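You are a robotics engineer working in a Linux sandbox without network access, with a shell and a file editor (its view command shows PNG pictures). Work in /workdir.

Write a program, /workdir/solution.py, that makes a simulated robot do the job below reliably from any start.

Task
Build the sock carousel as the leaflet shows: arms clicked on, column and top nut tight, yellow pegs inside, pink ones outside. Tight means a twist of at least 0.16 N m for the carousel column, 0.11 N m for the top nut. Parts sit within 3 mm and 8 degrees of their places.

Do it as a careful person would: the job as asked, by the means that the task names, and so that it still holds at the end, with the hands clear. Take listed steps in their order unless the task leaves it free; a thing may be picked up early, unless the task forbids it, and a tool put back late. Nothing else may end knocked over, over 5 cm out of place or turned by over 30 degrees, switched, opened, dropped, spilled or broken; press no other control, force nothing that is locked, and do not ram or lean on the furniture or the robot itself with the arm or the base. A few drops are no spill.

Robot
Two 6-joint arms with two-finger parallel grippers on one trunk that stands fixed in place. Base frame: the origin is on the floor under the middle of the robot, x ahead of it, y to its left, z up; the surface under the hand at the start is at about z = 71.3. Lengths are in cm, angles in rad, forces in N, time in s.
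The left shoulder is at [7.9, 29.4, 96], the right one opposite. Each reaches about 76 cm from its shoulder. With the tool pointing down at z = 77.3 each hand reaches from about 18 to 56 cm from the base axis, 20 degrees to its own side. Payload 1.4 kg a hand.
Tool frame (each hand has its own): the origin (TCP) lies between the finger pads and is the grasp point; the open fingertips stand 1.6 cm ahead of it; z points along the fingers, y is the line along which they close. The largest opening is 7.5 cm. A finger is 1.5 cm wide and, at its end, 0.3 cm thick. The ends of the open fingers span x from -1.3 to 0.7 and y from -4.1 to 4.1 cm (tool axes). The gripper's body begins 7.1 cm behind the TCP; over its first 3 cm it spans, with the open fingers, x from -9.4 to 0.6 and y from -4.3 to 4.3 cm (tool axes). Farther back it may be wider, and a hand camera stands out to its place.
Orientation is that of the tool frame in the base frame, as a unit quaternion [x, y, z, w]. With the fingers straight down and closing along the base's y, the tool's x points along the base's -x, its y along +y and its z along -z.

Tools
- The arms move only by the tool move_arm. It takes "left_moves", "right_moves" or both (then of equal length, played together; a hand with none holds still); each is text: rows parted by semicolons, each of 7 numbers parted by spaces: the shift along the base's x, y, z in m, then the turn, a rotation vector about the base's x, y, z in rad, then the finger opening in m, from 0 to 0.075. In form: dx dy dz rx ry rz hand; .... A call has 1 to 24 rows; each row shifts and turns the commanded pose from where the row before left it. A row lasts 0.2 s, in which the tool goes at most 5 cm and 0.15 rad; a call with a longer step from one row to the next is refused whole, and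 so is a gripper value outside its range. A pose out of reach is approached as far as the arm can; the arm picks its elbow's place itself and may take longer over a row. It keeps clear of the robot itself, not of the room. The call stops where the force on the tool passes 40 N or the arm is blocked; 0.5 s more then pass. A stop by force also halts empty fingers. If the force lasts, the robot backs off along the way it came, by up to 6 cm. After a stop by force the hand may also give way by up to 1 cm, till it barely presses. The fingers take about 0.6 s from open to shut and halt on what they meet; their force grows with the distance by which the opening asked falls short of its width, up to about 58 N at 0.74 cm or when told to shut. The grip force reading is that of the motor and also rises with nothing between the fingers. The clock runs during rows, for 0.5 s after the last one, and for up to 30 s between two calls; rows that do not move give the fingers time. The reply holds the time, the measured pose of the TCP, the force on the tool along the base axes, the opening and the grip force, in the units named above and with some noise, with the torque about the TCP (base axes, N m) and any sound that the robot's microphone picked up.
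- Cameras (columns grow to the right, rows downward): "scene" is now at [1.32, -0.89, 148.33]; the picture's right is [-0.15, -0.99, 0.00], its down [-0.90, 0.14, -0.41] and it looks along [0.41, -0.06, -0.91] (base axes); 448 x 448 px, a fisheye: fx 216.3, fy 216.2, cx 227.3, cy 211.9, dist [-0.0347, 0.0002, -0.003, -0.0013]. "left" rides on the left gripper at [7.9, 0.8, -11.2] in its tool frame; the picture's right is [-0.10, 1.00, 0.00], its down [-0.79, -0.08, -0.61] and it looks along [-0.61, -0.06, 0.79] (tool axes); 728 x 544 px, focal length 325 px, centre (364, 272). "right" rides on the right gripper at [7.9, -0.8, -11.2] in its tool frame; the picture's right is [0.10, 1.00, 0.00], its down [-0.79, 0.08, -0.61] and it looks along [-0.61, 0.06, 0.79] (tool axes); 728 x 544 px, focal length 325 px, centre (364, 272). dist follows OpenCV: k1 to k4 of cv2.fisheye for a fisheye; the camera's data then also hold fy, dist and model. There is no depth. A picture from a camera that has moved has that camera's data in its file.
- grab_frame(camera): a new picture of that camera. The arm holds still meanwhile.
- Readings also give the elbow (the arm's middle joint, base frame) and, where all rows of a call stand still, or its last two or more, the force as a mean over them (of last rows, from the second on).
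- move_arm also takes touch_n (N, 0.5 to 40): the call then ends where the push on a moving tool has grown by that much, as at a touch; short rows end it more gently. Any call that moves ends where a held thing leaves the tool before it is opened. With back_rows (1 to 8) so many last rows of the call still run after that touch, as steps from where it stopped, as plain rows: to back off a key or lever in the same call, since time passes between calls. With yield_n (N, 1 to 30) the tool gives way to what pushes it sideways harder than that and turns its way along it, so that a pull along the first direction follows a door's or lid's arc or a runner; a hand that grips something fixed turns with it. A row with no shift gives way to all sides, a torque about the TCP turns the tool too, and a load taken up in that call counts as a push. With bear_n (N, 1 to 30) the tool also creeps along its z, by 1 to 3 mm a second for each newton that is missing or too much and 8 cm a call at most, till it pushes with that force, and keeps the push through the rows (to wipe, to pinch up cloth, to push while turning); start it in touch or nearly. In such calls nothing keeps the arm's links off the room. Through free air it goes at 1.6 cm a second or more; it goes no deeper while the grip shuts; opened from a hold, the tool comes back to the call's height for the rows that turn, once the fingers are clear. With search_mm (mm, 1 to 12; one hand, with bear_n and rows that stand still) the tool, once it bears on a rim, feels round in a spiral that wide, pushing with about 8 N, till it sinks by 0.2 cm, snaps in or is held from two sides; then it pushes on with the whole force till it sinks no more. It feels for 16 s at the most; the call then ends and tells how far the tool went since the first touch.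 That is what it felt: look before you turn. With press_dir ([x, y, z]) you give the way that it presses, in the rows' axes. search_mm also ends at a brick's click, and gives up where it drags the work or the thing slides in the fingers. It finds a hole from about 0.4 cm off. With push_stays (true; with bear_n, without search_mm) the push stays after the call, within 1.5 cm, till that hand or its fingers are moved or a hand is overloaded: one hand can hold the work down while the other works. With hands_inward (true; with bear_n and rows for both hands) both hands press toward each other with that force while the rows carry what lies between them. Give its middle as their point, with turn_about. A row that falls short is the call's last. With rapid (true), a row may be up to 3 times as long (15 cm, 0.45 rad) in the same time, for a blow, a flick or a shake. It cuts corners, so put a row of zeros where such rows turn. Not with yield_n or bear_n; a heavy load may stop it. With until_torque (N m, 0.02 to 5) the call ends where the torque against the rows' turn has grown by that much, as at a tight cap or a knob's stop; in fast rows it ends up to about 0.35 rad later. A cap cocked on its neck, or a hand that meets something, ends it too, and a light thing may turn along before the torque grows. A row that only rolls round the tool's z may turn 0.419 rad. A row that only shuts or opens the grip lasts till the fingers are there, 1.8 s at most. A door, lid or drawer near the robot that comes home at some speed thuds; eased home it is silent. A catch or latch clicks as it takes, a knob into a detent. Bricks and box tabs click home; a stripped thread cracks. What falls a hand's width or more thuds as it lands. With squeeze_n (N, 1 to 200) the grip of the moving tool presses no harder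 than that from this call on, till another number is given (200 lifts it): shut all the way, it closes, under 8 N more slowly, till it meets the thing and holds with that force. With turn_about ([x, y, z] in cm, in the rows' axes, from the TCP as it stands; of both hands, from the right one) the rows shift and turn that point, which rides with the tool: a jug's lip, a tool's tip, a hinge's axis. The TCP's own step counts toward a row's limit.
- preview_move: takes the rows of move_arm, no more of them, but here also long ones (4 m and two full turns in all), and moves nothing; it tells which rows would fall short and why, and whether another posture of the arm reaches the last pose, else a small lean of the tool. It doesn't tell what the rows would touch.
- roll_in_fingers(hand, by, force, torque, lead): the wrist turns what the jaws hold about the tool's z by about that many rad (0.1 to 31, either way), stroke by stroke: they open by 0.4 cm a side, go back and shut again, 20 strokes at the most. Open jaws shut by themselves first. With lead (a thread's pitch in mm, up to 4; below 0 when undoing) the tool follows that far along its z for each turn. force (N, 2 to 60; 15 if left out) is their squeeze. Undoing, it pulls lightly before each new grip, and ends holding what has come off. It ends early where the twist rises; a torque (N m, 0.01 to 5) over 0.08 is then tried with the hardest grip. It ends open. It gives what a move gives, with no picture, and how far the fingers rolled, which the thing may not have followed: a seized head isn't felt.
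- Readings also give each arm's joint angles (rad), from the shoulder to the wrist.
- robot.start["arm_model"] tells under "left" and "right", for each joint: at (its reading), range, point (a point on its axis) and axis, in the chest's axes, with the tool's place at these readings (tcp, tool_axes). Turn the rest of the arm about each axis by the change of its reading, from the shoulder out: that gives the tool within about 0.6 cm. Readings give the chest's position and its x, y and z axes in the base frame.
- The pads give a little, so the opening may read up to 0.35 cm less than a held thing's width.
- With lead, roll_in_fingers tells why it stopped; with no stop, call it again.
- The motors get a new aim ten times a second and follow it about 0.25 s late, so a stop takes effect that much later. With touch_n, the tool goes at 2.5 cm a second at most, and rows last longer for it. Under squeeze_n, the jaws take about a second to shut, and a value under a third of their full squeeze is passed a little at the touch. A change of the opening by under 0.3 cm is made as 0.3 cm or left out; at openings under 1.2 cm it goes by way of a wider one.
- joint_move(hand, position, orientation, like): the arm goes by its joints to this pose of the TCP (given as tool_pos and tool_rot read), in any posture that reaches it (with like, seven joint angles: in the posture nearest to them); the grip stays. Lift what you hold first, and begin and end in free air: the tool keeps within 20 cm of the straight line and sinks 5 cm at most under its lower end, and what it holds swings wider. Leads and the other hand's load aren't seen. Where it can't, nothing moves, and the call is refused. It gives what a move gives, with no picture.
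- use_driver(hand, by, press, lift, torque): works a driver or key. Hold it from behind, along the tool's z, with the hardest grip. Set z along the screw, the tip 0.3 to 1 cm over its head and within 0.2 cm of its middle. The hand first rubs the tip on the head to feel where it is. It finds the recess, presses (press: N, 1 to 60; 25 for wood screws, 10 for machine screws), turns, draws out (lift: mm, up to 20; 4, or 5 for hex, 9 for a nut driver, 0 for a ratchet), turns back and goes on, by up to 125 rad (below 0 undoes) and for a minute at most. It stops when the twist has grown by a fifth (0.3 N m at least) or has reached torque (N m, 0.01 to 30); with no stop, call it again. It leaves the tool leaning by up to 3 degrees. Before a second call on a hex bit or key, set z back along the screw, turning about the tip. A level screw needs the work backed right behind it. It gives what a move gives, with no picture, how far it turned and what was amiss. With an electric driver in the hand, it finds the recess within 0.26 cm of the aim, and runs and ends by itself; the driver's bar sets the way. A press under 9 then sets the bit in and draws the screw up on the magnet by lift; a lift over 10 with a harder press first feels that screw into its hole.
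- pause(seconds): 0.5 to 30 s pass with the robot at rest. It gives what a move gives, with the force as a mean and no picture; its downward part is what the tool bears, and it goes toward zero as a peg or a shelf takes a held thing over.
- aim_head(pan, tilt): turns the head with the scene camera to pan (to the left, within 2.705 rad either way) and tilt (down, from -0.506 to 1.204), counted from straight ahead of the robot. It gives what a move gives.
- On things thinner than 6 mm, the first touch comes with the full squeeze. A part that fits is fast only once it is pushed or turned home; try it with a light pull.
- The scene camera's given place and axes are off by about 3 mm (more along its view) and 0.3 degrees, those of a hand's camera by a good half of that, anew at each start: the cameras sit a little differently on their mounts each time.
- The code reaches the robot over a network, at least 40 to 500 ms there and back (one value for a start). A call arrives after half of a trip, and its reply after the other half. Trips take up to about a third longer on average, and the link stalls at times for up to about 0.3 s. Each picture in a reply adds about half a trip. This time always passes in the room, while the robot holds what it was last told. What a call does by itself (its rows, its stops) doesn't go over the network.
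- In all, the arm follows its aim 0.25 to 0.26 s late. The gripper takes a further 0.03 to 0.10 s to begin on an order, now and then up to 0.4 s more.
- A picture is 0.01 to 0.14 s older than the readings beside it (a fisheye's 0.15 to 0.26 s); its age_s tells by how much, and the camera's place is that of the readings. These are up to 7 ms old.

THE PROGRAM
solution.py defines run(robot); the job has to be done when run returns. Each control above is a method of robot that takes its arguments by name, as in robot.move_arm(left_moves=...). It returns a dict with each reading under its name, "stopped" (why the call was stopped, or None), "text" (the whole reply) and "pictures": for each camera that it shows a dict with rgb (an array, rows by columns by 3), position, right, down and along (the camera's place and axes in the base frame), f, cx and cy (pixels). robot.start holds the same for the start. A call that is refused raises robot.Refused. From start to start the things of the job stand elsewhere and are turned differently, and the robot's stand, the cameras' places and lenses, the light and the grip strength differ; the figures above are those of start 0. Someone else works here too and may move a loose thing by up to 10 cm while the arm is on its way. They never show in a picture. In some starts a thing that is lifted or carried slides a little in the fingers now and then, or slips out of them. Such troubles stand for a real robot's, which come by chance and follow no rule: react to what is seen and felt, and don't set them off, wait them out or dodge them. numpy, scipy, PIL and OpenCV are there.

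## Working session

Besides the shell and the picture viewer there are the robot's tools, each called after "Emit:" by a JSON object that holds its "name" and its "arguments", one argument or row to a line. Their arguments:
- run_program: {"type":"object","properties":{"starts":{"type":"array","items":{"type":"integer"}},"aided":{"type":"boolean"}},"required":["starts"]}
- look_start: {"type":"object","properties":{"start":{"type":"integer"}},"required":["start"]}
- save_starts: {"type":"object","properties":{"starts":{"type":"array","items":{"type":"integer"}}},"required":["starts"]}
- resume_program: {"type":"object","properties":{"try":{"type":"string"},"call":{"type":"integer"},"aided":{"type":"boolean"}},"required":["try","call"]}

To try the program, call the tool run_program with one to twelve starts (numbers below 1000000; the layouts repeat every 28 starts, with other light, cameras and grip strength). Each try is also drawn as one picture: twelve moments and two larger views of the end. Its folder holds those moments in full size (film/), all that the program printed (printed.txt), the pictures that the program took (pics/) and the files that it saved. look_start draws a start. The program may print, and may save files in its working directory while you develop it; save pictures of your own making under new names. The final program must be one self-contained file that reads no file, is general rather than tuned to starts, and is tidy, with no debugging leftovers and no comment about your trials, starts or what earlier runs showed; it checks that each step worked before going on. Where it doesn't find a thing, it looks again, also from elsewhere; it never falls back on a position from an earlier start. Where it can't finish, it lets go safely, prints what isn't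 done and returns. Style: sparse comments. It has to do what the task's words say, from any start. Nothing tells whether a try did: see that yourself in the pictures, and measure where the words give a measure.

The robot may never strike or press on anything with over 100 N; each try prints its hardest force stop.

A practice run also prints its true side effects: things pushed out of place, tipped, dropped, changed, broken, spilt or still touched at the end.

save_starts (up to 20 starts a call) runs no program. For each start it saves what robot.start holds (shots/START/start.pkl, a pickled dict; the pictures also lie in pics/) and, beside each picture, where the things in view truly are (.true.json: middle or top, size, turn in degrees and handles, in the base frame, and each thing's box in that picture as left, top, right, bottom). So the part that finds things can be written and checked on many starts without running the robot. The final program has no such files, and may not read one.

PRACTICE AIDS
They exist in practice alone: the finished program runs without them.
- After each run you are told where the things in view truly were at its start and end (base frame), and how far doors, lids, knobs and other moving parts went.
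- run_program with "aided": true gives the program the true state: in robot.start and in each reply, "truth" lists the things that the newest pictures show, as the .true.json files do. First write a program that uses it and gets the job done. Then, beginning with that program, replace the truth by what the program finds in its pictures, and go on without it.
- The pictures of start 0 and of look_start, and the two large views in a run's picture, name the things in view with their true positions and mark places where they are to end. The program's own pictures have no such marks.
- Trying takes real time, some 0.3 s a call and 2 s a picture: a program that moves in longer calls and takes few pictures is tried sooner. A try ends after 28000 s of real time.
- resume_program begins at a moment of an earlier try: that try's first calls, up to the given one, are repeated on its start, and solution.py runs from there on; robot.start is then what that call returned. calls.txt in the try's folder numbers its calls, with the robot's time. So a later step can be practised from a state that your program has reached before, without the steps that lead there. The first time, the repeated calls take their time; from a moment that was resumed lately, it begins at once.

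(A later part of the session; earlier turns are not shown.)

```bash
cd /workdir; cat dev/src/a_geom.py dev/src/b_shapes.py dev/src/c_vision.py
```

```text
"""Builds the sock carousel: column, hub, four arms, top nut, yellow pegs inside, pink pegs outside.

Lengths are in cm and angles in rad. A pose is a 4 x 4 matrix in the base frame.
"""
import copy
from dataclasses import dataclass, field, replace
from itertools import product

import cv2
import numpy as np
from scipy.spatial.transform import Rotation

PI = np.pi
X, Y, Z = np.eye(3)
TABLE = 74.0


# ---------------------------------------------------------------- geometry

def spin(vector):
    vector = np.asarray(vector, float)
    return Rotation.from_rotvec(vector.reshape(-1, 3)).as_matrix().reshape(vector.shape[:-1] + (3, 3))


def angles(matrix):
    return Rotation.from_matrix(matrix.reshape(-1, 3, 3)).as_rotvec().reshape(matrix.shape[:-1])


def pose(at=(0, 0, 0), turn=(0, 0, 0)):
    at, turn = np.broadcast_arrays(np.asarray(at, float), np.asarray(turn, float))
    out = np.zeros(at.shape[:-1] + (4, 4))
    out[..., :3, :3], out[..., :3, 3], out[..., 3, 3] = spin(turn), at, 1
    return out


def about(axis, angle):
    return pose(turn=np.multiply.outer(angle, axis))


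def inverse(frame):
    return np.linalg.inv(frame)


def carry(frame, points):
    return points @ np.swapaxes(frame[..., :3, :3], -1, -2) + frame[..., None, :3, 3]


def point(frame, local):
    return frame[..., :3, :3] @ np.asarray(local, float) + frame[..., :3, 3]


def nudge(frame, step):
    """Shifts a pose and turns it about its own origin, both along the base axes."""
    step = np.asarray(step, float)
    out = pose(frame[..., :3, 3] + step[..., :3], step[..., 3:])
    out[..., :3, :3] = out[..., :3, :3] @ frame[..., :3, :3]
    return out


def shifted(frame, shift):
    return pose(shift) @ frame


def gap(frame, origin):
    """The step that nudges origin into frame."""
    turn = frame[..., :3, :3] @ np.swapaxes(origin[..., :3, :3], -1, -2)
    return np.concatenate([frame[..., :3, 3] - origin[..., :3, 3], angles(turn)], -1)


def length(vector):
    return np.linalg.norm(vector, axis=-1)


def unit(vector):
    return vector / (length(vector)[..., None] + 1e-12)


def skew(vector):
    return np.swapaxes(np.cross(vector[..., None, :], np.eye(3)), -1, -2)


def lever(arm):
    """Takes a step about one point to the same step about the point that lies arm away."""
    out = np.tile(np.eye(6), arm.shape[:-1] + (1, 1))
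    out[..., :3, 3:] = -skew(arm)
    return out


def both(rotation):
    out = np.zeros(rotation.shape[:-2] + (6, 6))
    out[..., :3, :3] = out[..., 3:, 3:] = rotation
    return out


def heading(vector):
    return np.arctan2(vector[..., 1], vector[..., 0])


def wrap(angle, period=2 * PI):
    return (angle + period / 2) % period - period / 2


def outward(angle):
    return np.stack([np.cos(angle), np.sin(angle), np.zeros_like(angle)], -1)


# ---------------------------------------------------------------- the parts

def ring(radius, z, sides=32):
    return radius * outward(np.arange(sides) * 2 * PI / sides) + z * Z


def oblong(half_x, half_y, z, x=0.0, y=0.0):
    return np.array([[x + a * half_x, y + b * half_y, z] for a, b in ((1, -1), (1, 1), (-1, 1), (-1, -1))])


class Shape:
    """Convex solids, each lofted through level outlines, with the edges that a picture can show."""

    def __init__(self):
        self.solids, self.planes, self.holes, self.edge_list = [], [], [], []

    def solid(self, *levels, creases=(), outline=True):
        levels = np.array(levels)
        following = np.roll(levels, -1, 1)
        sides = unit(np.cross(following[:-1] - levels[:-1], levels[1:] - levels[:-1]))
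        top = np.tile(Z, (1, levels.shape[1], 1))
        faces = np.concatenate([-top, sides, top])
        for i, k in np.ndindex(levels.shape[:2]):
            if outline or i in creases:
                self.edge_list.append((levels[i, k], following[i, k], faces[i, k], faces[i + 1, k], i in creases))
            if outline and i + 1 < len(levels):
                self.edge_list.append((levels[i, k], levels[i + 1, k], sides[i, k - 1], sides[i, k], False))
        self.solids.append(levels.reshape(-1, 3))
        self.planes.append((np.vstack([sides.reshape(-1, 3), -Z, Z]),
                            np.r_[(sides * levels[:-1]).sum(2).ravel(), -levels[0, 0, 2], levels[-1, 0, 2]]))
        return self.finish()

    def hole(self, rim, facing=Z):
        self.holes.append((rim, facing))
        self.edge_list += [(a, b, facing, facing, True) for a, b in zip(rim, np.roll(rim, -1, 0))]
        return self.finish()

    def add(self, other, frame):
        turn, at = frame[:3, :3], frame[:3, 3]
        self.solids += [carry(frame, solid) for solid in other.solids]
        self.planes += [(normals @ turn.T, offsets + normals @ turn.T @ at) for normals, offsets in other.planes]
        self.edge_list += [(turn @ a + at, turn @ b + at, turn @ face_a, turn @ face_b, crease)
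                           for a, b, face_a, face_b, crease in other.edge_list]
        return self.finish()

    def finish(self):
        self.start, self.end, self.face_a, self.face_b, self.crease = map(np.array, zip(*self.edge_list))
        self.corners = np.vstack(self.solids)
        self.middle = (self.corners.min(0) + self.corners.max(0)) / 2
        self.radius = length(self.corners - self.middle).max()
        return self

    def hides(self, points, eye, margin=-0.01):
        hidden = np.zeros(len(points), bool)
        for normals, offsets in self.planes:
            slope = (eye - points) @ normals.T + 1e-12
            reach = (offsets + margin - points @ normals.T) / slope
            hidden |= np.where(slope < 0, reach, 0).max(1) < np.where(slope > 0, reach, 1).min(1)
        return hidden

    def edges(self, eye, step):
        """Points on the edges seen from eye, with the edges' directions."""
        sight = eye - (self.start + self.end) / 2
        a, b = (sight * self.face_a).sum(1) > 0, (sight * self.face_b).sum(1) > 0
        shown = np.flatnonzero((a != b) | (self.crease & a & b))
        span = self.end[shown] - self.start[shown]
        count = np.maximum(1, np.round(length(span) / step - 1)).astype(int)
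        index = np.repeat(np.arange(len(shown)), count)
        share = (np.arange(len(index)) - (np.cumsum(count) - count)[index] + 1) / (count[index] + 1)
        points = self.start[shown][index] + span[index] * share[:, None]
        free = ~self.hides(points, eye)
        return points[free], unit(span)[index][free], np.minimum(1, length(span) / count / step)[index][free]

    def on_table(self, frame):
        return shifted(frame, (TABLE - carry(frame, self.corners)[:, 2].min()) * Z)


FOOT_TOP, STUD_TOP = 2.2, 3.6
COLLAR_TOP, SPINDLE_TOP, COLUMN_TOP = 8.5, 10.75, 11.9
HUB_TOP, PIN_TOP, PIN_RADIUS = 1.13, 2.1, 1.95
ARM_TOP, ARM_END, PIN_HOLE = 1.0, 4.9, -4.03
PEG_HOLES = {'yellow': -0.03, 'pink': 3.67}
PEG_NECK, PEG_TOP = 4.1, 5.3
NUT_TOP = 2.0


def foot_shape():
    return (Shape().solid(ring(6.6, 0, 64), ring(6.6, 1.18, 64), ring(6.4, 1.38, 64), ring(2, FOOT_TOP, 64))
            .solid(ring(0.38, FOOT_TOP, 12), ring(0.38, STUD_TOP - 0.1, 12), ring(0.28, STUD_TOP, 12)))


def column_shape():
    return (Shape().solid(ring(1.69, 0), ring(1.69, 0.4), ring(1.32, 0.93))
            .solid(ring(1.32, 0.93), ring(1.32, 7.8))
            .solid(ring(1.32, 7.8), ring(1.61, 8.05), ring(1.61, COLLAR_TOP))
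            .solid(ring(0.5, COLLAR_TOP, 16), ring(0.5, SPINDLE_TOP - 0.2, 16), ring(0.33, SPINDLE_TOP, 16))
            .solid(ring(0.28, SPINDLE_TOP, 12), ring(0.28, COLUMN_TOP, 12)))


def pins_shape(shape, shown):
    for x, y, _ in ring(PIN_RADIUS, 0, 4):
        shape.solid(oblong(0.38, 0.38, HUB_TOP, x, y), oblong(0.38, 0.38, PIN_TOP - 0.1, x, y),
                    oblong(0.28, 0.28, PIN_TOP, x, y), creases=[0, 1] * shown, outline=shown)
    return shape


def disc_shape():
    return (Shape().solid(ring(2.9, 0, 48), ring(2.9, HUB_TOP, 48), creases=[1])
            .hole(ring(0.5, HUB_TOP, 16)).hole(ring(0.5, 0, 16), -Z))


def arm_shape():
    shape = Shape().solid(oblong(ARM_END, 0.9, 0), oblong(ARM_END, 0.9, ARM_TOP), creases=[1], outline=False)
    shape.hole(oblong(0.42, 0.42, ARM_TOP, PIN_HOLE))
    for x in PEG_HOLES.values():
        shape.hole(oblong(0.64, 0.44, ARM_TOP, x))
    return shape


def nut_shape():
    return (Shape().solid(ring(2.6, 0, 48), ring(2.6, 0.28, 48), creases=[1])
            .solid(ring(1.3, 0.28), ring(1.3, NUT_TOP), creases=[0]))


def peg_shape():
    return (Shape().solid(oblong(0.3, 0.37, 0), oblong(0.59, 0.38, 0.66), oblong(0.59, 0.38, PEG_NECK))
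            .solid(oblong(0.92, 0.62, PEG_NECK), oblong(0.99, 0.69, PEG_NECK + 0.07),
                   oblong(0.99, 0.69, PEG_TOP - 0.07), oblong(0.92, 0.62, PEG_TOP)))


@dataclass(eq=False)
class Kind:
    """rests: the ways it lies on a table, each with the yaws to try and a handicap; fold: its symmetry about z."""
    name: str
    colour: str
    count: int
    shape: Shape
    fold: int
    rests: list

    def like(self, frame, model):
        """The same pose, turned by the part's symmetry to lie nearest to model."""
        local = frame[:3, :3].T @ model[:3, :3]
        angle = np.arctan2(local[1, 0] - local[0, 1], local[0, 0] + local[1, 1])
        return frame @ about(Z, angle - wrap(angle, 2 * PI / self.fold) if self.fold else angle)


def yaws(count, span):
    return np.arange(count) * span / count


UPRIGHT, FLIPPED = np.eye(4), about(X, PI)
PEG_RESTS = [(UPRIGHT, yaws(12, PI), 0), (about(X, PI / 2 - 0.07), yaws(24, 2 * PI), 0.04),
             (about(Y, PI / 2 - 0.115), yaws(24, 2 * PI), 0.06)]
FOOT = Kind('foot', 'teal', 1, foot_shape(), 0, [(UPRIGHT, [0], 0)])
COLUMN = Kind('column', 'white', 1, column_shape(), 0,
              [(about(Y, PI / 2 + 0.01), yaws(36, 2 * PI), 0), (UPRIGHT, [0], 0)])
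HUB = Kind('hub', 'teal', 1, pins_shape(disc_shape(), False), 0, [(UPRIGHT, [0], 0)])
DISC, PINS = disc_shape(), pins_shape(Shape(), True)
ARM = Kind('arm', 'white', 4, arm_shape(), 1, [(UPRIGHT, yaws(48, 2 * PI), 0)])
NUT = Kind('nut', 'teal', 1, nut_shape(), 0, [(UPRIGHT, [0], 0)])
PEGS = {colour: Kind(colour + ' peg', colour, 4, peg_shape(), 2, PEG_RESTS) for colour in PEG_HOLES}
BLOCK = Kind('peg block', 'wood', 1, Shape().solid(oblong(4.5, 9, 0), oblong(4.5, 9, 2.4), creases=[1]), 2,
             [(UPRIGHT, yaws(30, PI), 0)])
KINDS = [FOOT, COLUMN, HUB, ARM, NUT, *PEGS.values(), BLOCK]


# ---------------------------------------------------------------- pictures

def finger_shape(side):
    def level(back, front, thickness, z):
        return oblong((front - back) / 2, thickness / 2, z, (front + back) / 2, side * thickness / 2)
    return (Shape().solid(level(-2.2, 0.6, 0.6, 0), level(-0.7, 0.45, 0.3, 1.6))
            .solid(level(-4.0, 0.65, 1.3, -2), level(-2.2, 0.6, 0.6, 0))
            .solid(level(-6.3, 0.7, 2.6, -4), level(-4.0, 0.65, 1.3, -2))
            .solid(level(-10, 0.7, 2.6, -8), level(-10, 0.7, 2.6, -5.3), level(-6.3, 0.7, 2.6, -4)))


FINGERS = {side: finger_shape(side) for side in (-1, 1)}
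PALM = Shape().solid(oblong(5.5, 5, -12, -4.8), oblong(5.5, 5, -5.7, -4.8))


def camera_pose(shot):
    frame = pose(shot['position'])
    u, _, v = np.linalg.svd(np.array([shot['right'], shot['down'], shot['along']]).T)
    frame[:3, :3] = u @ v
    return frame


def grow(mask, pixels):
    size = 2 * abs(int(pixels)) + 1
    kernel = cv2.getStructuringElement(cv2.MORPH_ELLIPSE, (size, size))
    return (cv2.dilate if pixels > 0 else cv2.erode)(mask.astype(np.uint8), kernel) > 0


class Picture:
    """A pinhole picture with its colour masks. free tells where none of the covers is in the way."""

    def __init__(self, rgb, camera, focal, centre, grey):
        self.rgb, self.camera, self.focal, self.centre = rgb.astype(np.float32), camera, focal, np.array(centre)
        self.size = np.array(rgb.shape[1::-1])
        smooth = cv2.GaussianBlur(self.rgb, (0, 0), 0.8) * (grey.mean() / grey) + 3
        red, blue = np.log(smooth[..., 0] / smooth[..., 1]), np.log(smooth[..., 2] / smooth[..., 1])
        light = smooth.mean(2)
        table = (red < -0.1) & (red > -0.33) & (blue > 0.03)
        self.light = np.median(light[table]) if table.mean() > 0.02 else 2 * grey.mean()
        self.masks = {'table': table, 'teal': red < -0.42, 'pink': (red > 0.17) & (blue > 0.02),
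                      'yellow': (blue < -0.3) & (blue + 2.2 * red < -0.2),
                      'wood': (red > 0.12) & (blue < -0.18) & (blue + 2.2 * red > -0.2),
                      'white': (np.abs(red) < 0.085) & (np.abs(blue) < 0.09) & (light > 0.8 * self.light)}
        self.free = np.ones(table.shape, bool)
        self.covers, self.view = [], None

    @property
    def eye(self):
        return self.camera[:3, 3]

    def project(self, points):
        local = (points - self.eye) @ self.camera[:3, :3]
        return local[..., :2] / np.maximum(local[..., 2:], 0.5) * self.focal + self.centre

    def depth(self, points):
        return (points - self.eye) @ self.camera[:3, 2]

    def cast(self, pixel, height):
        ray = self.camera[:3, :3] @ np.r_[(pixel - self.centre) / self.focal, 1]
        return self.eye + ray * (height - self.eye[2]) / min(ray[2], -1e-3)

    def shows(self, points, skip=None):
        pixels = self.project(points)
        shown = ((pixels >= 4) & (pixels < self.size - 4)).all(-1) & (self.depth(points) > 2)
        doubtful = np.flatnonzero(shown)[~self.free[tuple(pixels[shown].astype(int).T[::-1])]]
        for shape, frame, margin in self.covers:
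            if len(doubtful) and shape is not skip:
                back = inverse(frame)
                shown[doubtful] &= ~shape.hides(carry(back, points[doubtful]), point(back, self.eye), margin)
        return shown

    def draw(self, shape, frame, corner=(0, 0), size=None, scale=1.0, holes=False):
        """The outline of a shape, filled, in a window of the picture."""
        mask = np.zeros(tuple(self.size if size is None else size)[::-1], np.uint8)

        def fill(points, value):
            pixels = (self.project(carry(frame, points)) - corner + 0.5) * scale - 0.5
            cv2.fillConvexPoly(mask, cv2.convexHull(np.int32(pixels.clip(-5000, 5000) * 16)), value, cv2.LINE_8, 4)
        for solid in shape.solids:
            fill(solid, 1)
        for rim, facing in shape.holes if holes else ():
            if (self.eye - point(frame, rim[0])) @ frame[:3, :3] @ facing > 0:
                fill(rim, 0)
        return mask > 0

    def window(self, shape, frame, margin):
        pixels = self.project(carry(frame, shape.corners)).clip(-300, self.size + 300)
        corner = np.floor(pixels.min(0) - margin).astype(int)
        return corner, np.ceil(pixels.max(0) + margin).astype(int) - corner

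    def cover(self, shape, frame, margin):
        self.covers.append((shape, frame, margin))
        self.free &= ~grow(self.draw(shape, frame), 1.5 + abs(margin) * self.focal / 10)

    def covered(self, bodies, margin):
        twin = copy.copy(self)
        twin.free, twin.covers = self.free.copy(), list(self.covers)
        for shape, frame in bodies:
            twin.cover(shape, frame, margin)
        return twin

    def cover_hand(self, tool, opening):
        self.cover(PALM, tool, 0.2)
        for side, finger in FINGERS.items():
            self.cover(finger, tool @ pose(side * opening / 2 * Y), 0.13)


def crop(image, corner, size):
    return cv2.warpAffine(image.astype(np.float32), np.float32([[1, 0, -corner[0]], [0, 1, -corner[1]]]),
                          (int(size[0]), int(size[1])), flags=cv2.INTER_NEAREST)


def find_edges(picture, pixels, normals, reach):
    """Distance along each normal to the nearest strong edge, and its strength."""
    steps = np.arange(-reach - 2, reach + 2.01, 0.5)
    along = np.c_[-normals[:, 1], normals[:, 0]]
    profile = 0
    for side in (-1, 0, 1):
        at = np.float32(pixels[:, None] + steps[:, None] * normals[:, None] + side * along[:, None])
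        profile = profile + cv2.remap(picture.rgb, at[..., 0], at[..., 1], cv2.INTER_LINEAR) / 3
    rise, steps = length(profile[:, 4:] - profile[:, :-4]) * 95 / picture.light, steps[2:-2]
    peak = np.zeros_like(rise)
    peak[:, 1:-1] = (rise[:, 1:-1] >= rise[:, :-2]) & (rise[:, 1:-1] > rise[:, 2:])
    best = (rise * peak * np.exp(-0.8 * (steps / reach) ** 2)).argmax(1).clip(1, len(steps) - 2)
    rows = np.arange(len(best))
    a, b, c = (rise[rows, best + k] for k in (-1, 0, 1))
    return steps[best] + (0.25 * (a - c) / np.minimum(a - 2 * b + c, -1e-6)).clip(-0.5, 0.5), b * peak[rows, best]


def edge_rows(picture, shape, frame, reach):
    """For each visible edge point: its miss in pixels, how a nudge of the shape moves it, strength and share."""
    eye = point(inverse(frame), picture.eye)
    points, directions, share = shape.edges(eye, 4 * length(eye - shape.middle) / picture.focal)
    points, directions = carry(frame, points), directions @ frame[:3, :3].T
    keep = picture.shows(points, shape)
    if keep.sum() < 6:
        return np.zeros(0), np.zeros((0, 6)), np.zeros(0), np.zeros(0)
    points, directions = points[keep], directions[keep]
    pixels = picture.project(points)
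    along = unit(picture.project(points + 1e-3 * directions) - pixels)
    normals = np.c_[-along[:, 1], along[:, 0]]
    miss, strength = find_edges(picture, pixels, normals, reach)
    slope = np.c_[normals * picture.focal, -(normals * (pixels - picture.centre)).sum(1)]
    slope = slope / picture.depth(points)[:, None] @ picture.camera[:3, :3].T
    return miss, np.c_[slope, np.cross(points - frame[:3, 3], slope)], strength, share[keep]


def stiffness(spread, axes=np.eye(3)):
    return both(axes) @ np.diag(1.0 / np.square(spread)) @ both(axes).T


@dataclass
class Fit:
    """frame with the information and pull of the edges about it, and the share of edges that were met."""
    frame: np.ndarray
    information: np.ndarray
    pull: np.ndarray
    met: float
    count: float


def fit(pictures, shape, start, prior, centre=None, reaches=(5, 4, 3, 2, 2)):
    """Moves a shape from start until its edges lie on those of the pictures; prior holds it to centre."""
    frame, centre = start, start if centre is None else centre
    for reach in reaches:
        miss, rows, strength, share = map(np.concatenate, zip(*(edge_rows(p, shape, frame, reach) for p in pictures)))
        step, rest = np.zeros(6), miss
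        for _ in range(4):
            weight = share * np.minimum(strength / 25, 1) ** 2 / (1 + (3 * rest / reach) ** 2) ** 2
            information, pull = rows.T @ (rows * weight[:, None]), rows.T @ (weight * miss)
            step = np.linalg.solve(information + prior, pull + prior @ gap(centre, frame))
            rest = miss - rows @ step
        frame = nudge(frame, step)
    met = (share * (np.abs(rest) < 0.9) * np.minimum(strength / 15, 1)).sum() / (share.sum() + 1)
    return Fit(frame, information, pull - information @ step, met, share.sum())


def agreement(picture, shape, frame, reach):
    """How well the shape's edges, as they stand, lie on edges of the picture."""
    miss, _, strength, share = edge_rows(picture, shape, frame, reach)
    return (share * np.tanh(strength / 15) * np.exp(-2 * (miss / reach) ** 2)).sum() / (share.sum() + 10)


def coverage(picture, kind, frame):
    """Shares of the outline that are in view and of the right colour, and of its border that is so too or is table."""
    if picture.depth(carry(frame, kind.shape.corners)).min() < 2:
        return 0, 0, 0, 0
    corner, size = picture.window(kind.shape, frame, 8)
    body = picture.draw(kind.shape, frame, corner, size)
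    core = grow(picture.draw(kind.shape, frame, corner, size, holes=True), -1)
    border = grow(body, 5) & ~grow(body, 2)
    free, colour, table = (crop(m, corner, size) > 0
                           for m in (picture.free, picture.masks[kind.colour], picture.masks['table']))

    def share(mask, region):
        return (mask & region).sum() / (region.sum() + 1e-3)
    return share(free, body), share(colour, core & free), share(colour, border & free), share(table, border & free)


def match_outline(picture, kind, frames, evidence, reach):
    """Slides each pose's outline over the evidence; gives the best score and shift in pixels for each."""
    middle = picture.project(point(frames[0], kind.shape.middle))
    extent = max(np.abs(picture.project(carry(frame, kind.shape.corners)) - middle).max() for frame in frames[::2])
    scale = min(1.0, 30 / extent)
    half, reach = int(extent * scale) + 5, int(reach * scale) + 2
    corner = middle + 0.5 - (half + reach) / scale
    warp = np.float32([[scale, 0, (0.5 - corner[0]) * scale - 0.5], [0, scale, (0.5 - corner[1]) * scale - 0.5]])
    patch = cv2.warpAffine(evidence, warp, (2 * (half + reach),) * 2)
    found = []
    for frame in frames:
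        body = picture.draw(kind.shape, frame, corner + reach / scale, (2 * half, 2 * half), scale, holes=True)
        border = grow(body, 3) & ~body
        template = np.float32(body / (body.sum() + 1) - border / (border.sum() + 1))
        _, score, _, best = cv2.minMaxLoc(cv2.matchTemplate(patch, template, cv2.TM_CCORR))
        found.append((score, (np.array(best) - reach) / scale))
    return found


@dataclass
class Sighting:
    kind: Kind
    frame: np.ndarray
    fit: Fit
    score: float
    seen: float
    part: 'Part' = None


def lying_at(kind, rest, yaw, place):
    frame = kind.shape.on_table(about(Z, yaw) @ rest)
    return shifted(frame, (place - point(frame, kind.shape.middle)) * (X + Y))


def guesses(picture, kind, evidence, pixel, reach, area):
    for rest, turns, handicap in kind.rests:
        height = point(kind.shape.on_table(rest), kind.shape.middle)[2]
        place = picture.cast(pixel, height)
        if not kind.shape.radius + 1 < picture.depth(place) < 150:
            continue
        first = lying_at(kind, rest, 0, place)
        if not 0.3 < area / (picture.draw(kind.shape, first).sum() + 1) < 6:
            continue
        frames = pose(place) @ about(Z, np.array(turns)) @ pose(-place) @ first
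        found = match_outline(picture, kind, frames, evidence, reach)
        order = np.argsort([-score for score, _ in found])
        picks = list(order[:1])
        if kind in (ARM, COLUMN) and len(turns) > 1:
            picks.append((order[0] + len(turns) // 2) % len(turns))
        for k in picks:
            if found[k][0] > 0.35:
                yield lying_at(kind, rest, turns[k], picture.cast(pixel + found[k][1], height)), handicap


def judge(picture, kind, guess, handicap, slack):
    result = fit([picture], kind.shape, guess, stiffness([1, 1, 0.03 + slack, *[0.005 + slack / 12] * 2, 0.3]))
    seen, inside, outside, table = coverage(picture, kind, result.frame)
    score = (inside - outside + result.met) / 2 - handicap - max(0, 0.25 - table) * 2 - max(0, 0.7 - seen)
    score -= 0.03 * ((result.frame[2, 3] - guess[2, 3]) / (0.1 + slack)) ** 2
    middle = point(result.frame, kind.shape.middle)
    place = picture.cast(picture.project(middle), point(guess, kind.shape.middle)[2])
    frame = about(Z, gap(result.frame, guess)[5]) @ guess
    return Sighting(kind, shifted(frame, place - point(frame, kind.shape.middle)), result, score, seen)


def detect(picture, room, slack, kinds=KINDS):
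    """The parts that rest on the table in a picture whose camera is known to within slack."""
    sightings = []
    for colour in dict.fromkeys(kind.colour for kind in kinds):
        mask = picture.masks[colour] & picture.free
        if colour == 'white':
            mask &= ~picture.draw(room.leaflet, room.frame)
        mask = grow(grow(grow(mask, 1), -2), 1)
        evidence = np.float32(mask) + 0.45 * (~picture.free | picture.masks['pink'] | picture.masks['yellow']) * ~mask
        evidence = cv2.GaussianBlur(np.float32(evidence), (0, 0), 0.7)
        for _ in range(3):
            count, labels, boxes, centres = cv2.connectedComponentsWithStats(np.uint8(mask))
            for k in range(1, count):
                area, blob = boxes[k, 4], labels == k
                if area < 50 or not room.holds(picture.cast(centres[k], TABLE + 1), -1.5 - 2 * slack):
                    continue
                options = [judge(picture, kind, guess, handicap, slack) for kind in kinds if kind.colour == colour
                           for guess, handicap in guesses(picture, kind, evidence, centres[k],
                                                          boxes[k, 2:4].max() / 2, area)]
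                best = max(options, key=lambda option: option.score, default=None)
                if best and best.score > 0.5 and room.holds(best.frame[:3, 3], -0.5 - 2 * slack):
                    sightings.append(best)
                    taken = grow(picture.draw(best.kind.shape, best.fit.frame), 3)
                    evidence[taken] = np.minimum(evidence[taken], 0.3)
                    blob &= taken
                mask &= ~blob
            mask = grow(grow(mask, -2), 2)
    return sightings


# ---------------------------------------------------------------- the room

def plan_view(shot, scale=6):
    """The fisheye's picture as a pinhole would take it that looks straight down."""
    fisheye = camera_pose(shot)
    eye = fisheye[:3, 3]
    xs, ys = np.meshgrid(np.arange(125, -5, -1 / scale), np.arange(70, -100, -1 / scale), indexing='ij')
    local = (np.dstack([xs, ys, np.full_like(xs, TABLE)]) - eye) @ fisheye[:3, :3]
    off_axis = np.arctan2(length(local[..., :2]), local[..., 2])
    bent = off_axis * (1 + sum(k * off_axis ** (2 * i + 2) for i, k in enumerate(shot['dist'])))
    at = np.float32(unit(local[..., :2]) * bent[..., None] * [shot['f'], shot['fy']]
                    + [shot['cx'] - 0.5, shot['cy'] - 0.5])
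    rgb = cv2.remap(shot['rgb'], at[..., 0], at[..., 1], cv2.INTER_CUBIC)
    camera = pose(eye)
    camera[:3, :3] = np.array([-Y, -X, -Z]).T
    colours = shot['rgb'].reshape(-1, 3).astype(float)
    grey = np.median(colours[colours.mean(1) > np.percentile(colours.mean(1), 70)], 0)
    return Picture(rgb, camera, scale * (eye[2] - TABLE), ((70 - eye[1]) * scale, (125 - eye[0]) * scale), grey)


def largest(mask):
    count, labels, boxes, _ = cv2.connectedComponentsWithStats(np.uint8(mask))
    if count < 2:
        raise Trouble('the table and the leaflet are not in view')
    return labels == 1 + boxes[1:, 4].argmax()


class Room:
    """The table and the leaflet. frame lies at the leaflet's front edge, with x toward the wall behind it."""

    def __init__(self, plan):
        def on_table(mask):
            rows, columns = np.nonzero(mask[::2, ::2])
            rays = np.c_[(2 * np.c_[columns, rows] - plan.centre) / plan.focal, np.ones(len(rows))]
            return plan.eye + rays @ plan.camera[:3, :3].T * (plan.eye[2] - TABLE)
        blue = cv2.blur(np.float32(plan.masks['table'] | plan.masks['teal']), (9, 9)) > 0.5
        top = largest(grow(grow(blue, -5), 5))
        points = on_table(top)
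        middle, sides, turn = cv2.minAreaRect(np.float32(points[:, :2]))
        angle = wrap(np.radians(turn) + PI / 2 * (sides[0] > sides[1]), PI)
        self.frame = pose([*middle, TABLE], angle * Z)
        paper = largest(grow(grow(grow(plan.masks['white'], 3) & ~top & self.inside(plan, top), -15), 12))
        sheet = carry(inverse(self.frame), on_table(paper))
        front = np.percentile(sheet[:, 0], 1) - 0.2
        edge = sheet[np.abs(sheet[:, 0] - front - 2.5) < 0.5, 1]
        self.frame = self.frame @ pose([front, (edge.min() + edge.max()) / 2, 0])
        self.half = (edge.max() - edge.min()) / 2
        local = carry(inverse(self.frame), points)
        self.low, self.high = np.percentile(local[:, :2], 0.1, 0), np.percentile(local[:, :2], 99.9, 0)
        self.leaflet = Shape().solid(oblong(10, self.half, 0, 10), oblong(0.3, self.half, 26.5, 19.6))

    @staticmethod
    def inside(plan, top):
        hull = np.zeros(top.shape, np.uint8)
        cv2.fillConvexPoly(hull, cv2.convexHull(cv2.findNonZero(np.uint8(top))), 1)
        return hull > 0

    def holds(self, points, margin):
        """Whether these places lie on the open table, at least margin from its rim and from the leaflet."""
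        local = (points - self.frame[:3, 3]) @ self.frame[:3, :2]
        within = ((local > self.low + margin) & (local < self.high - margin)).all(-1)
        return within & ((local[..., 0] < -margin) | (np.abs(local[..., 1]) > self.half + margin))


class Trouble(Exception):
    pass
```

```bash
cd /workdir; cat dev/src/d_arm.py dev/src/e_space.py
```

```text
# ---------------------------------------------------------------- the arms' geometry

UPPER_ARM, FOREARM, WRIST, SHOULDER_OFFSET, ELBOW_BEND = 26.4, 25.22, 7.44, 2.0, 0.2403
FLANGE = pose([4.4, 0, 16.6])
LINKS = pose([(0, 0, 0), (SHOULDER_OFFSET, 0, 0), (0, 0, UPPER_ARM), (0, 0, FOREARM), (0, 0, WRIST), (0, 0, 0)])
AXES = np.array([Z, Y, Y, Y, X, Z])
BENDS = np.array([0, 0, -ELBOW_BEND, ELBOW_BEND, 0, 0])
# mass in kg, the link that bears it and its place on that link
MASSES = [(1.3, 1, (0, 0, 13)), (0.9, 2, (0, 0, 13)), (0.4, 3, (0, 0, 4)), (0.4, 4, (0, 0, 3.5)), (0.7, 5, (1.8, 0, 9))]
# what the readings may be off by: joint zeros, shoulder's pose, camera's mount, flex per N m, play
ERROR_SPREAD = np.r_[[0.035] * 6, 0.8, 0.8, 0.8, 0.015, 0.015, 0.001, [0.17] * 3, [0.003] * 3,
                     1e-5, 0.002, 0.003, 0.008, 0.015, 1e-5, [0.001] * 6]
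USUAL_ERRORS = np.r_[np.zeros(18), 0, 0.0007, 0, 0.008, 0.008, 0, -0.0028, -0.001, -0.0002, -0.0006, -0.0011, -0.0012]


def chain(joints):
    """The poses of the six links and of the tool, seen from the shoulder."""
    frames = [np.eye(4)]
    for k in range(6):
        frames.append(frames[-1] @ LINKS[k] @ about(AXES[k], joints[..., k] + BENDS[k]))
    return frames[1:] + [frames[-1] @ FLANGE]


def solve_chain(tool):
    """The joints that put the tool there; nan where it is out of reach."""
    wrist = point(tool, -FLANGE[:3, 3])
    swing = heading(wrist)
    local = spin(np.multiply.outer(-swing, Z)) @ tool[..., :3, :3]
    pitch = np.arctan2(local[..., 0, 2], local[..., 2, 2]) % (2 * PI)
    out = length(wrist[..., :2]) - SHOULDER_OFFSET - WRIST * np.sin(pitch)
    up = wrist[..., 2] - WRIST * np.cos(pitch)
    cosine = (out ** 2 + up ** 2 - UPPER_ARM ** 2 - FOREARM ** 2) / (2 * UPPER_ARM * FOREARM)
    elbow = np.arccos(np.where(np.abs(cosine) < 1, cosine, np.nan))
    lift = np.arctan2(out, up) - np.arctan2(FOREARM * np.sin(elbow), UPPER_ARM + FOREARM * np.cos(elbow))
    return np.stack([swing, lift, elbow + ELBOW_BEND, pitch - lift - elbow - ELBOW_BEND,
                     np.arcsin(-local[..., 1, 2].clip(-1, 1)), np.arctan2(local[..., 1, 0], local[..., 1, 1])], -1)


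def weight_torques(joints):
    links, torques = chain(joints), np.zeros_like(joints)
    for mass, bearer, place in MASSES:
        centre = point(links[bearer], place)
        for k in range(bearer + 1):
            moment = np.cross(centre - links[k][..., :3, 3], -0.0981 * mass * Z)
            torques[..., k] += (moment * (links[k][..., :3, :3] @ AXES[k])).sum(-1)
    return torques


def read_pose(reply, name):
    return pose(reply[name + '_tool_pos'], Rotation.from_quat(reply[name + '_tool_rot']).as_rotvec())


class Linkage:
    """One arm: where its readings put the tool, and where the tool truly is by the errors learnt so far."""

    def __init__(self, name, start):
        model = start['arm_model'][name]
        self.name, self.side = name, model['axis'][0][2]
        self.shoulder = pose(np.round(start['chest position'], 1) + [*model['point'][0][:2], 0])
        self.low, self.high = np.sort([self.from_reading(ends) for ends in np.array(model['range']).T], 0)
        self.low[2] = 0.42
        self.mount = inverse(read_pose(start, name)) @ camera_pose(start['pictures'][name])
        self.errors = USUAL_ERRORS.copy()

    def from_reading(self, reading):
        return (np.delete(reading, 2) - [0, 0, 0, 0, PI / 2, 0]) * [self.side, 1, 1, 1, self.side, self.side]

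    def to_reading(self, joints):
        return np.insert(joints * [self.side, 1, 1, 1, self.side, self.side] + [0, 0, 0, 0, PI / 2, 0], 2, 0)

    def read_tool(self, joints):
        return self.shoulder @ chain(joints)[-1]

    def read_joints(self, tool):
        return solve_chain(inverse(self.shoulder) @ tool)

    def base(self, errors):
        return self.shoulder @ pose(errors[..., 6:9], errors[..., 9:12])

    def links(self, joints, gears=0.0, errors=None):
        """gears tells for each joint, from -1 to 1, at which end of its play the motor stands."""
        errors = self.errors if errors is None else errors
        base = self.base(errors)
        return [base @ frame for frame in chain(joints + self.bias(joints, errors) + errors[..., 24:] * gears)]

    @staticmethod
    def bias(joints, errors):
        return errors[..., :6] + errors[..., 18:24] * weight_torques(joints)

    def tool(self, joints):
        return self.links(joints)[-1]

    def lens(self, errors=None):
        errors = self.errors if errors is None else errors
        return self.mount @ pose(errors[..., 12:15], errors[..., 15:18])

    def camera(self, joints, gears, errors):
        return self.links(joints, gears, errors)[-1] @ self.lens(errors)

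    def joints_for(self, tool):
        true = solve_chain(inverse(self.base(self.errors)) @ tool)
        return true - self.bias(np.nan_to_num(true) - self.errors[:6], self.errors)

    def leeway(self, joints):
        """How far the nearest joint is from its limit."""
        return np.nan_to_num(np.minimum(joints - self.low, self.high - joints).min(-1), nan=-1)


# ---------------------------------------------------------------- the map

@dataclass(eq=False)
class Part:
    kind: Kind
    frame: np.ndarray
    merit: float = 0.0
    seen_at: int = 0
    looks: int = 0
    rest: np.ndarray = None

    @property
    def middle(self):
        return point(self.frame, self.kind.shape.middle)

    @property
    def upright(self):
        return self.frame[2, 2] > 0.97

    def overlaps(self, other):
        outlines = [cv2.convexHull(np.float32(carry(p.frame, p.kind.shape.corners)[:, :2])) for p in (self, other)]
        return cv2.intersectConvexConvex(*outlines)[0] > 0.3 * min(map(cv2.contourArea, outlines))


@dataclass
class View:
    """What one picture told: (part, its pose seen from the camera, the information on that) for each part."""
    arm: Linkage
    joints: np.ndarray
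    gears: np.ndarray
    camera: np.ndarray
    notes: list = field(default_factory=list)


def measurement(picture, sighting, part):
    axes, result = both(picture.camera[:3, :3]), sighting.fit
    spread = np.linalg.inv(result.information + stiffness([3, 3, 3, 0.6, 0.6, 0.6]))
    frame = part.kind.like(nudge(result.frame, spread @ result.pull), part.frame)
    floor = np.diag(np.square([0.02, 0.02, 0.004 * picture.depth(part.middle), 0.01, 0.01, 0.01]))
    return part, inverse(picture.camera) @ frame, np.linalg.inv(axes.T @ spread @ axes + floor)


class Map:
    """The loose things on the table. Seeing them from many postures also reveals the arms' errors."""

    def __init__(self, room, arms):
        self.room, self.arms, self.parts, self.views, self.clock = room, arms, [], [], 0

    def of(self, kind):
        return [part for part in self.parts if part.kind is kind]

    def sure(self, kind):
        return [part for part in self.of(kind) if part.looks and part.merit > 0.5]

    def prune(self, loose):
        """Drops doubles, and doubtful parts beyond the number of their kind that is loose."""
        ranked, self.parts = sorted(self.parts, key=lambda part: -part.merit), []
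        for part in ranked:
            spare = len(self.sure(part.kind)) >= loose(part.kind) and part.merit < 0.7
            if not spare and not any(part.overlaps(other) for other in self.parts):
                self.parts.append(part)

    def common_shift(self, sightings, slack):
        offers = [(part.middle - point(s.frame, s.kind.shape.middle), k)
                  for k, s in enumerate(sightings) for part in self.of(s.kind)]
        offers = [(shift * (X + Y), k) for shift, k in offers if length(shift) < 5 * slack]

        def support(shift):
            near = [(k, length(other - shift)) for other, k in offers]
            return sum(max(np.exp(-d * d / 2) for j, d in near if j == k) for k in {k for k, _ in near})
        return max([np.zeros(3)] + [shift for shift, _ in offers], key=lambda s: support(s) - 0.1 * length(s))

    def absorb(self, picture, sightings, slack):
        self.clock += 1
        shift = self.common_shift(sightings, slack) if slack > 0.5 else np.zeros(3)
        if slack <= 0.5:
            self.parts = [part for part in self.parts if not self.is_gone(picture, part)]
        news = []
        for sighting in sightings:
            frame, kind = shifted(sighting.frame, shift), sighting.kind
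            middle = point(frame, kind.shape.middle)
            depth = picture.depth(middle)
            merit = sighting.score * min(1, sighting.seen + 0.1) * min(1, 25 / depth) ** 0.5
            same = [part for part in self.of(kind)
                    if part.seen_at < self.clock and self.agrees(part, frame, slack + 0.02 * depth)]
            sighting.part = min(same, key=lambda other: length(other.middle - middle), default=None)
            if sighting.part:
                sighting.part.merit, sighting.part.seen_at = max(sighting.part.merit, merit), self.clock
            else:
                news.append((sighting, Part(kind, frame, merit, self.clock, rest=frame)))
        for sighting, part in news:
            rivals = [other for other in self.parts if self.clash(picture, part, other, slack)]
            sure = sighting.score > 0.75 and sighting.seen > 0.8 and part.merit > 0.6
            if all(other.seen_at < self.clock and (sure or part.merit > 0.9 * other.merit) for other in rivals):
                self.parts = [other for other in self.parts if other not in rivals] + [part]
                sighting.part = part
        for sighting in sightings:
            if sighting.part:
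                sighting.part.looks += picture.view.arm is not None
                if sighting.score > 0.65 and (picture.view.arm is not None or sighting.kind not in PEGS.values()):
                    picture.view.notes.append(measurement(picture, sighting, sighting.part))
        if picture.view.notes:
            self.views.append(picture.view)

    def clash(self, picture, new, old, slack):
        """Whether the two would stand in each other's place, or are drawn from the same patch of the picture."""
        if length(new.middle - old.middle) > new.kind.shape.radius + old.kind.shape.radius + 3:
            return False
        if new.overlaps(old):
            return True
        if new.kind.colour != old.kind.colour or old.seen_at == self.clock:
            return False
        a, b = (picture.draw(part.kind.shape, part.frame) for part in (new, old))
        return (a & b).sum() > 0.4 * min(a.sum(), b.sum()) or length(new.middle - old.middle) < 1.2 + 0.7 * slack

    @staticmethod
    def agrees(part, frame, slack):
        kind = part.kind
        step = gap(kind.like(frame, part.frame), part.frame)
        return (length(step[3:]) < 0.15 + 0.5 / kind.shape.radius
                and length(step[:3]) < 0.2 + 1.2 * slack + (part.looks < 2))

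    @staticmethod
    def is_gone(picture, part):
        shape = part.kind.shape
        if not 2 + shape.radius < picture.depth(part.middle) < 45:
            return False
        body = picture.draw(shape, part.frame)
        shown = body & picture.free
        return (shown.sum() > max(60, 0.4 * body.sum()) and picture.masks['table'][shown].mean() > 0.6
                and picture.masks[part.kind.colour][shown].mean() < 0.3)

    def adjust(self, rounds=3):
        """Least squares over the arms' errors and the parts' poses, with each camera's own jitter folded in."""
        parts = list({note[0]: None for view in self.views for note in view.notes})
        size = len(ERROR_SPREAD)
        slots = {arm: size * k + np.arange(size) for k, arm in enumerate(self.arms)}
        slots.update({part: size * len(self.arms) + 6 * k + np.arange(6) for k, part in enumerate(parts)})
        total = size * len(self.arms) + 6 * len(parts)
        for _ in range(rounds):
            normal, pull = np.zeros((total, total)), np.zeros(total)

            def add(index, rows, weight, miss):
                normal[np.ix_(index, index)] += rows.T @ weight @ rows
                pull[index] -= rows.T @ weight @ miss
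            for arm in self.arms:
                add(slots[arm], np.eye(size), np.diag(ERROR_SPREAD ** -2.0), arm.errors - USUAL_ERRORS)
            for part in parts:
                give = 1 if part.upright else 5
                add(slots[part], np.eye(6), stiffness([30, 30, 0.02 * give, 0.005 * give, 0.005 * give, 3]),
                    gap(part.frame, part.rest))
            for view, camera, slopes in self.cameras():
                count = len(view.notes)
                frames = np.array([note[0].frame for note in view.notes])
                miss = gap(inverse(camera) @ frames, np.array([note[1] for note in view.notes])).ravel()
                axes = both(camera[:3, :3]).T
                by_camera = -(axes @ lever(frames[:, :3, 3] - camera[:3, 3])).reshape(-1, 6)
                jitter = stiffness([0.06] * 3 + [0.0025] * 3 if view.arm else [0.4, 0.4, 0.7] + [0.006] * 3)
                trust = np.ones(count)
                for _ in range(3):
                    weight = np.zeros((count, 6, count, 6))
                    for k, note in enumerate(view.notes):
                        weight[k, :, k] = trust[k] * note[2]
                    weight = weight.reshape(6 * count, -1)
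                    gain = np.linalg.solve(jitter + by_camera.T @ weight @ by_camera, by_camera.T @ weight)
                    rest = (miss - by_camera @ gain @ miss).reshape(-1, 6)
                    trust = np.array([1 / (1 + r @ note[2] @ r / 15) for r, note in zip(rest, view.notes)])
                rows, index = np.kron(np.eye(count), axes), np.concatenate([slots[note[0]] for note in view.notes])
                if view.arm:
                    rows, index = np.c_[rows, by_camera @ slopes], np.r_[index, slots[view.arm]]
                add(index, rows, weight - weight @ by_camera @ gain, miss)
            step = np.linalg.solve(normal, pull)
            for arm in self.arms:
                arm.errors = arm.errors + step[slots[arm]]
            for part in parts:
                part.frame = nudge(part.frame, step[slots[part]])

    def cameras(self):
        for arm in [None] + self.arms:
            views = [view for view in self.views if view.arm is arm]
            if arm is None:
                yield from ((view, view.camera, None) for view in views)
            elif views:
                trials = arm.errors + np.vstack([np.zeros(len(ERROR_SPREAD)), 1e-5 * np.eye(len(ERROR_SPREAD))])
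                joints, gears = (np.array([[getattr(view, key)] for view in views]) for key in ('joints', 'gears'))
                cameras = arm.camera(joints, gears, trials)
                slopes = np.swapaxes(gap(cameras[:, 1:], cameras[:, :1]), 1, 2) / 1e-5
                yield from zip(views, cameras[:, 0], slopes)

# ---------------------------------------------------------------- free space

def skin(solid, sides, spacing):
    """Points over the side faces of a lofted solid."""
    levels, points = solid.reshape(-1, sides, 3), []
    for low, high in zip(levels, levels[1:]):
        for outline in np.linspace(low, high, int(np.ceil(abs(high[0, 2] - low[0, 2]) / spacing)) + 1):
            for a, b in zip(outline, np.roll(outline, -1, 0)):
                points.append(np.linspace(a, b, int(np.ceil(length(b - a) / spacing)), endpoint=False))
    points = np.vstack(points)
    return points[np.unique(np.round(points / (0.4 * spacing)), axis=0, return_index=True)[1]]


def cloud(shape, spacing):
    return np.vstack([skin(solid, (solid[:, 2] == solid[0, 2]).sum(), spacing) for solid in shape.solids])


def box_points(low, high, spacing):
    ticks = [np.linspace(a, b, int(np.ceil((b - a) / spacing)) + 1) for a, b in zip(low, high)]
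    points = np.stack(np.meshgrid(*ticks), -1).reshape(-1, 3)
    return points[((points == low) | (points == high)).any(1)]


FINGER_POINTS = {side: np.vstack([skin(solid, 4, spacing) for solid, spacing in zip(finger.solids, (0.6, 0.8, 1.1, 1.6))])
                 for side, finger in FINGERS.items()}
BODY_POINTS = np.vstack([box_points((-10.3, -5, -8.6), (0.6, 5, -5.9), 1.7),
                         carry(pose([8.6, 0, -12], -0.66 * Y), box_points((-1.25, -2.1, -1.25), (1.25, 2.1, 1.25), 1.4)),
                         np.linspace((-1, 0, -13), (7, 0, -12), 6),
                         *[ring(3.2, z, 8) - 4.4 * X for z in (-11, -14, -17)]])
MOTOR_POINTS = box_points((-10.5, -3.2, -4.5), (3.2, 3.2, 2.3), 3.5)
BALL = 4 * np.array([X, -X, Y, -Y, -Z])
MARGINS = (0.1, 0.3, 0.6, 1.0, 2.0)


def hand_points(opening, load=None):
    fingers = [points + side * opening / 2 * Y for side, points in FINGER_POINTS.items()]
    return np.vstack(fingers + [BODY_POINTS] + ([] if load is None else [load]))


class Heights:
    """The height of whatever stands on each spot, widened by each of MARGINS."""
    STEP, CORNER, SIZE = 0.2, np.array([-20.0, -95.0]), (600, 900)

    def __init__(self, ground, bodies=()):
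        self.top = ground.copy()
        for shape, frame in bodies:
            for solid in shape.solids:
                points = carry(frame, solid)
                cells = (points[:, :2] - self.CORNER) / self.STEP
                low = np.floor(cells.min(0)).astype(int).clip(0, np.array(self.SIZE) - 1)
                patch = self.top[low[0]:int(cells[:, 0].max()) + 2, low[1]:int(cells[:, 1].max()) + 2]
                mask = np.zeros(patch.shape, np.uint8)
                if mask.size:
                    cv2.fillConvexPoly(mask, cv2.convexHull(np.int32((cells - low)[:, ::-1] * 16)), 1, cv2.LINE_8, 4)
                    patch[mask > 0] = np.maximum(patch[mask > 0], points[:, 2].max())
        self.layers = np.array([cv2.dilate(self.top, cv2.getStructuringElement(
            cv2.MORPH_ELLIPSE, (2 * int(margin / self.STEP + 0.1) + 1,) * 2)) for margin in MARGINS])

    @classmethod
    def ground(cls, room, arms):
        spots = np.dstack(np.meshgrid(*map(np.arange, cls.SIZE), indexing='ij')) * cls.STEP + cls.CORNER
        local = (spots - room.frame[:2, 3]) @ room.frame[:2, :2]
        deep, across = local[..., 0], local[..., 1]
        top = np.where((deep < room.low[0] - 8) | (across > room.high[1] + 2), TABLE + 5, TABLE)
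        leaning = (deep > -0.2) & (across > -room.half - 0.3)
        top[leaning] = np.maximum(top[leaning], TABLE + 0.3 + np.minimum(1.45 * deep[leaning], 30))
        top[(deep > room.high[0] - 0.5) | (across < room.low[1] + 0.5)] = 250
        top[(spots[..., 0] < 16.3) & (np.abs(spots[..., 1]) < 43.5)] = 86.5
        for arm in arms:
            top[length(spots - arm.shoulder[:2, 3]) < 6] = 100
        top[length(spots) < 7] = 250
        return np.float32(top)

    def clearance(self, points):
        """The largest of MARGINS by which a set of points keeps clear, or 0; over the last two axes."""
        cells = np.round((points[..., :2] - self.CORNER) / self.STEP).astype(int).clip(0, np.array(self.SIZE) - 1)
        index, best = cells[..., 0] * self.SIZE[1] + cells[..., 1], np.zeros(points.shape[:-2])
        for margin, layer in zip(MARGINS, self.layers):
            top = layer.ravel()[index]
            need = np.where(top > TABLE, margin, min(margin, 0.1))
            best[(points[..., 2] > top + need).all(-1)] = margin
        return best

    def arm_clearance(self, arm, joints, points):
        links = arm.links(np.nan_to_num(joints))
        limbs = [carry(links[3], BALL)] + [point(links[2], share * FOREARM * Z)[..., None, :] + BALL for share in (0.4, 0.7)]
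        every = np.concatenate([carry(links[-1], points), carry(links[4], MOTOR_POINTS)] + limbs, -2)
        return self.clearance(every) * (arm.leeway(joints) > 0)


# ---------------------------------------------------------------- ways to hold a part

@dataclass
class Grips:
    """Tool poses in a part's frame, with the width held and the lean away from straight above."""
    frames: np.ndarray
    widths: np.ndarray
    leans: np.ndarray
    costs: np.ndarray

    def __getitem__(self, index):
        return Grips(self.frames[index], self.widths[index], self.leans[index], self.costs[index])

    def __add__(self, other):
        return Grips(*map(np.concatenate, zip(vars(self).values(), vars(other).values())))


def pinches(place, width, leans, floor=-9.0, pad=(-0.2, 0, 0.7), turn=0.0, cost=0.0):
    """Grips that put a spot of the pads on place; the fingertips stay above floor."""
    leans = np.radians(leans)
    frames = pose(place, turn * Z) @ about(Y, PI - leans) @ pose(-np.array(pad))
    frames[:, 2, 3] += np.maximum(0, floor - carry(frames, FINGERS[1].solids[0])[..., 2].min(1))
    return Grips(frames, np.full(len(leans), width), leans, cost + 0.5 * leans ** 2)


def variants(kind, frame):
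    """The poses that are the same to a gripper."""
    return frame @ about(Z, yaws(1 if kind is ARM else 2 if kind in PEGS.values() else 36, 2 * PI))


FLAT_LEANS = [-30, -15, 0, 10, 20, 30, 40, 46, 52, 57]
STEEP_LEANS = [-90, -75, -60, -50, -40, -30, -15, 0, 10, 20, 30, 40, 50, 60, 68, 75, 90]
TIPS = (-0.1, 0, 1.2)
PEG_GRIPS = (pinches((0, 0, 4.8), 1.38, STEEP_LEANS[5:], PEG_NECK + 0.25)
             + pinches((0, 0, 4.8), 1.98, STEEP_LEANS[5:], PEG_NECK + 0.25, turn=PI / 2, cost=0.4))
GRIPS = {COLUMN: (pinches((0, 0, 7.0), 2.64, [0], pad=(0, 0, 0.8))
                  + pinches((0, 0, 5.5), 2.64, [lean for lean in STEEP_LEANS if abs(lean) > 25], pad=(-0.4, 0, 0.6))),
         HUB: pinches((0, 0, 0.5), 5.8, FLAT_LEANS, 0.2),
         NUT: pinches((0, 0, 1.0), 2.85, FLAT_LEANS, 0.5),
         ARM: (pinches((PIN_HOLE + 0.2, 0, 0.5), 1.8, FLAT_LEANS, 0.2)
               + pinches((PIN_HOLE + 0.8, 0, 0.5), 1.8, FLAT_LEANS, 0.2, turn=PI, cost=0.9)),
         **dict.fromkeys(PEGS.values(), PEG_GRIPS)}
# further grips that only serve to move a part about on the table
SPARE_GRIPS = {COLUMN: pinches((0, 0, 2.5), 2.64, STEEP_LEANS[:5] + STEEP_LEANS[-6:], pad=TIPS, cost=0.5),
               HUB: pinches((0, 0, 0.6), 5.8, FLAT_LEANS[-4:], 0.2, TIPS, cost=0.5),
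               NUT: pinches((0, 0, 1.3), 2.85, FLAT_LEANS[-4:], 0.5, TIPS, cost=0.5),
               ARM: sum((pinches((x, 0, 0.5), 1.8, FLAT_LEANS[1::2], 0.2, turn=turn) for x in (-1.5, 1, 3.8) for turn in (0, PI)),
                        pinches((4.3, 0, 0.5), 1.8, FLAT_LEANS[-4:], 0.2, TIPS, PI, 0.5)),
               **dict.fromkeys(PEGS.values(), pinches((0, 0, 4.7), 1.38, STEEP_LEANS[:5])
                               + pinches((0, 0, 4.7), 1.98, STEEP_LEANS[:5], turn=PI / 2))}
POKES = pinches((0, 0, 0), 0.0, [0, 10, 20, 30, 40], pad=(-0.1, 0, 1.65))
STRADDLES = sum((pinches((2, 0, 0.2), 2.4, [-15, 0, 15, 30, 45], turn=turn) for turn in (0, PI)), POKES[[]])


@dataclass
class Move:
    """Carrying a part with one grip from source to target; index is its slot, unless it is only set down again."""
    cost: float
    part: Part
    hand: 'Hand'
    grip: Grips
    source: np.ndarray
    target: np.ndarray
    index: int = None
    spin: float = 0.0
```

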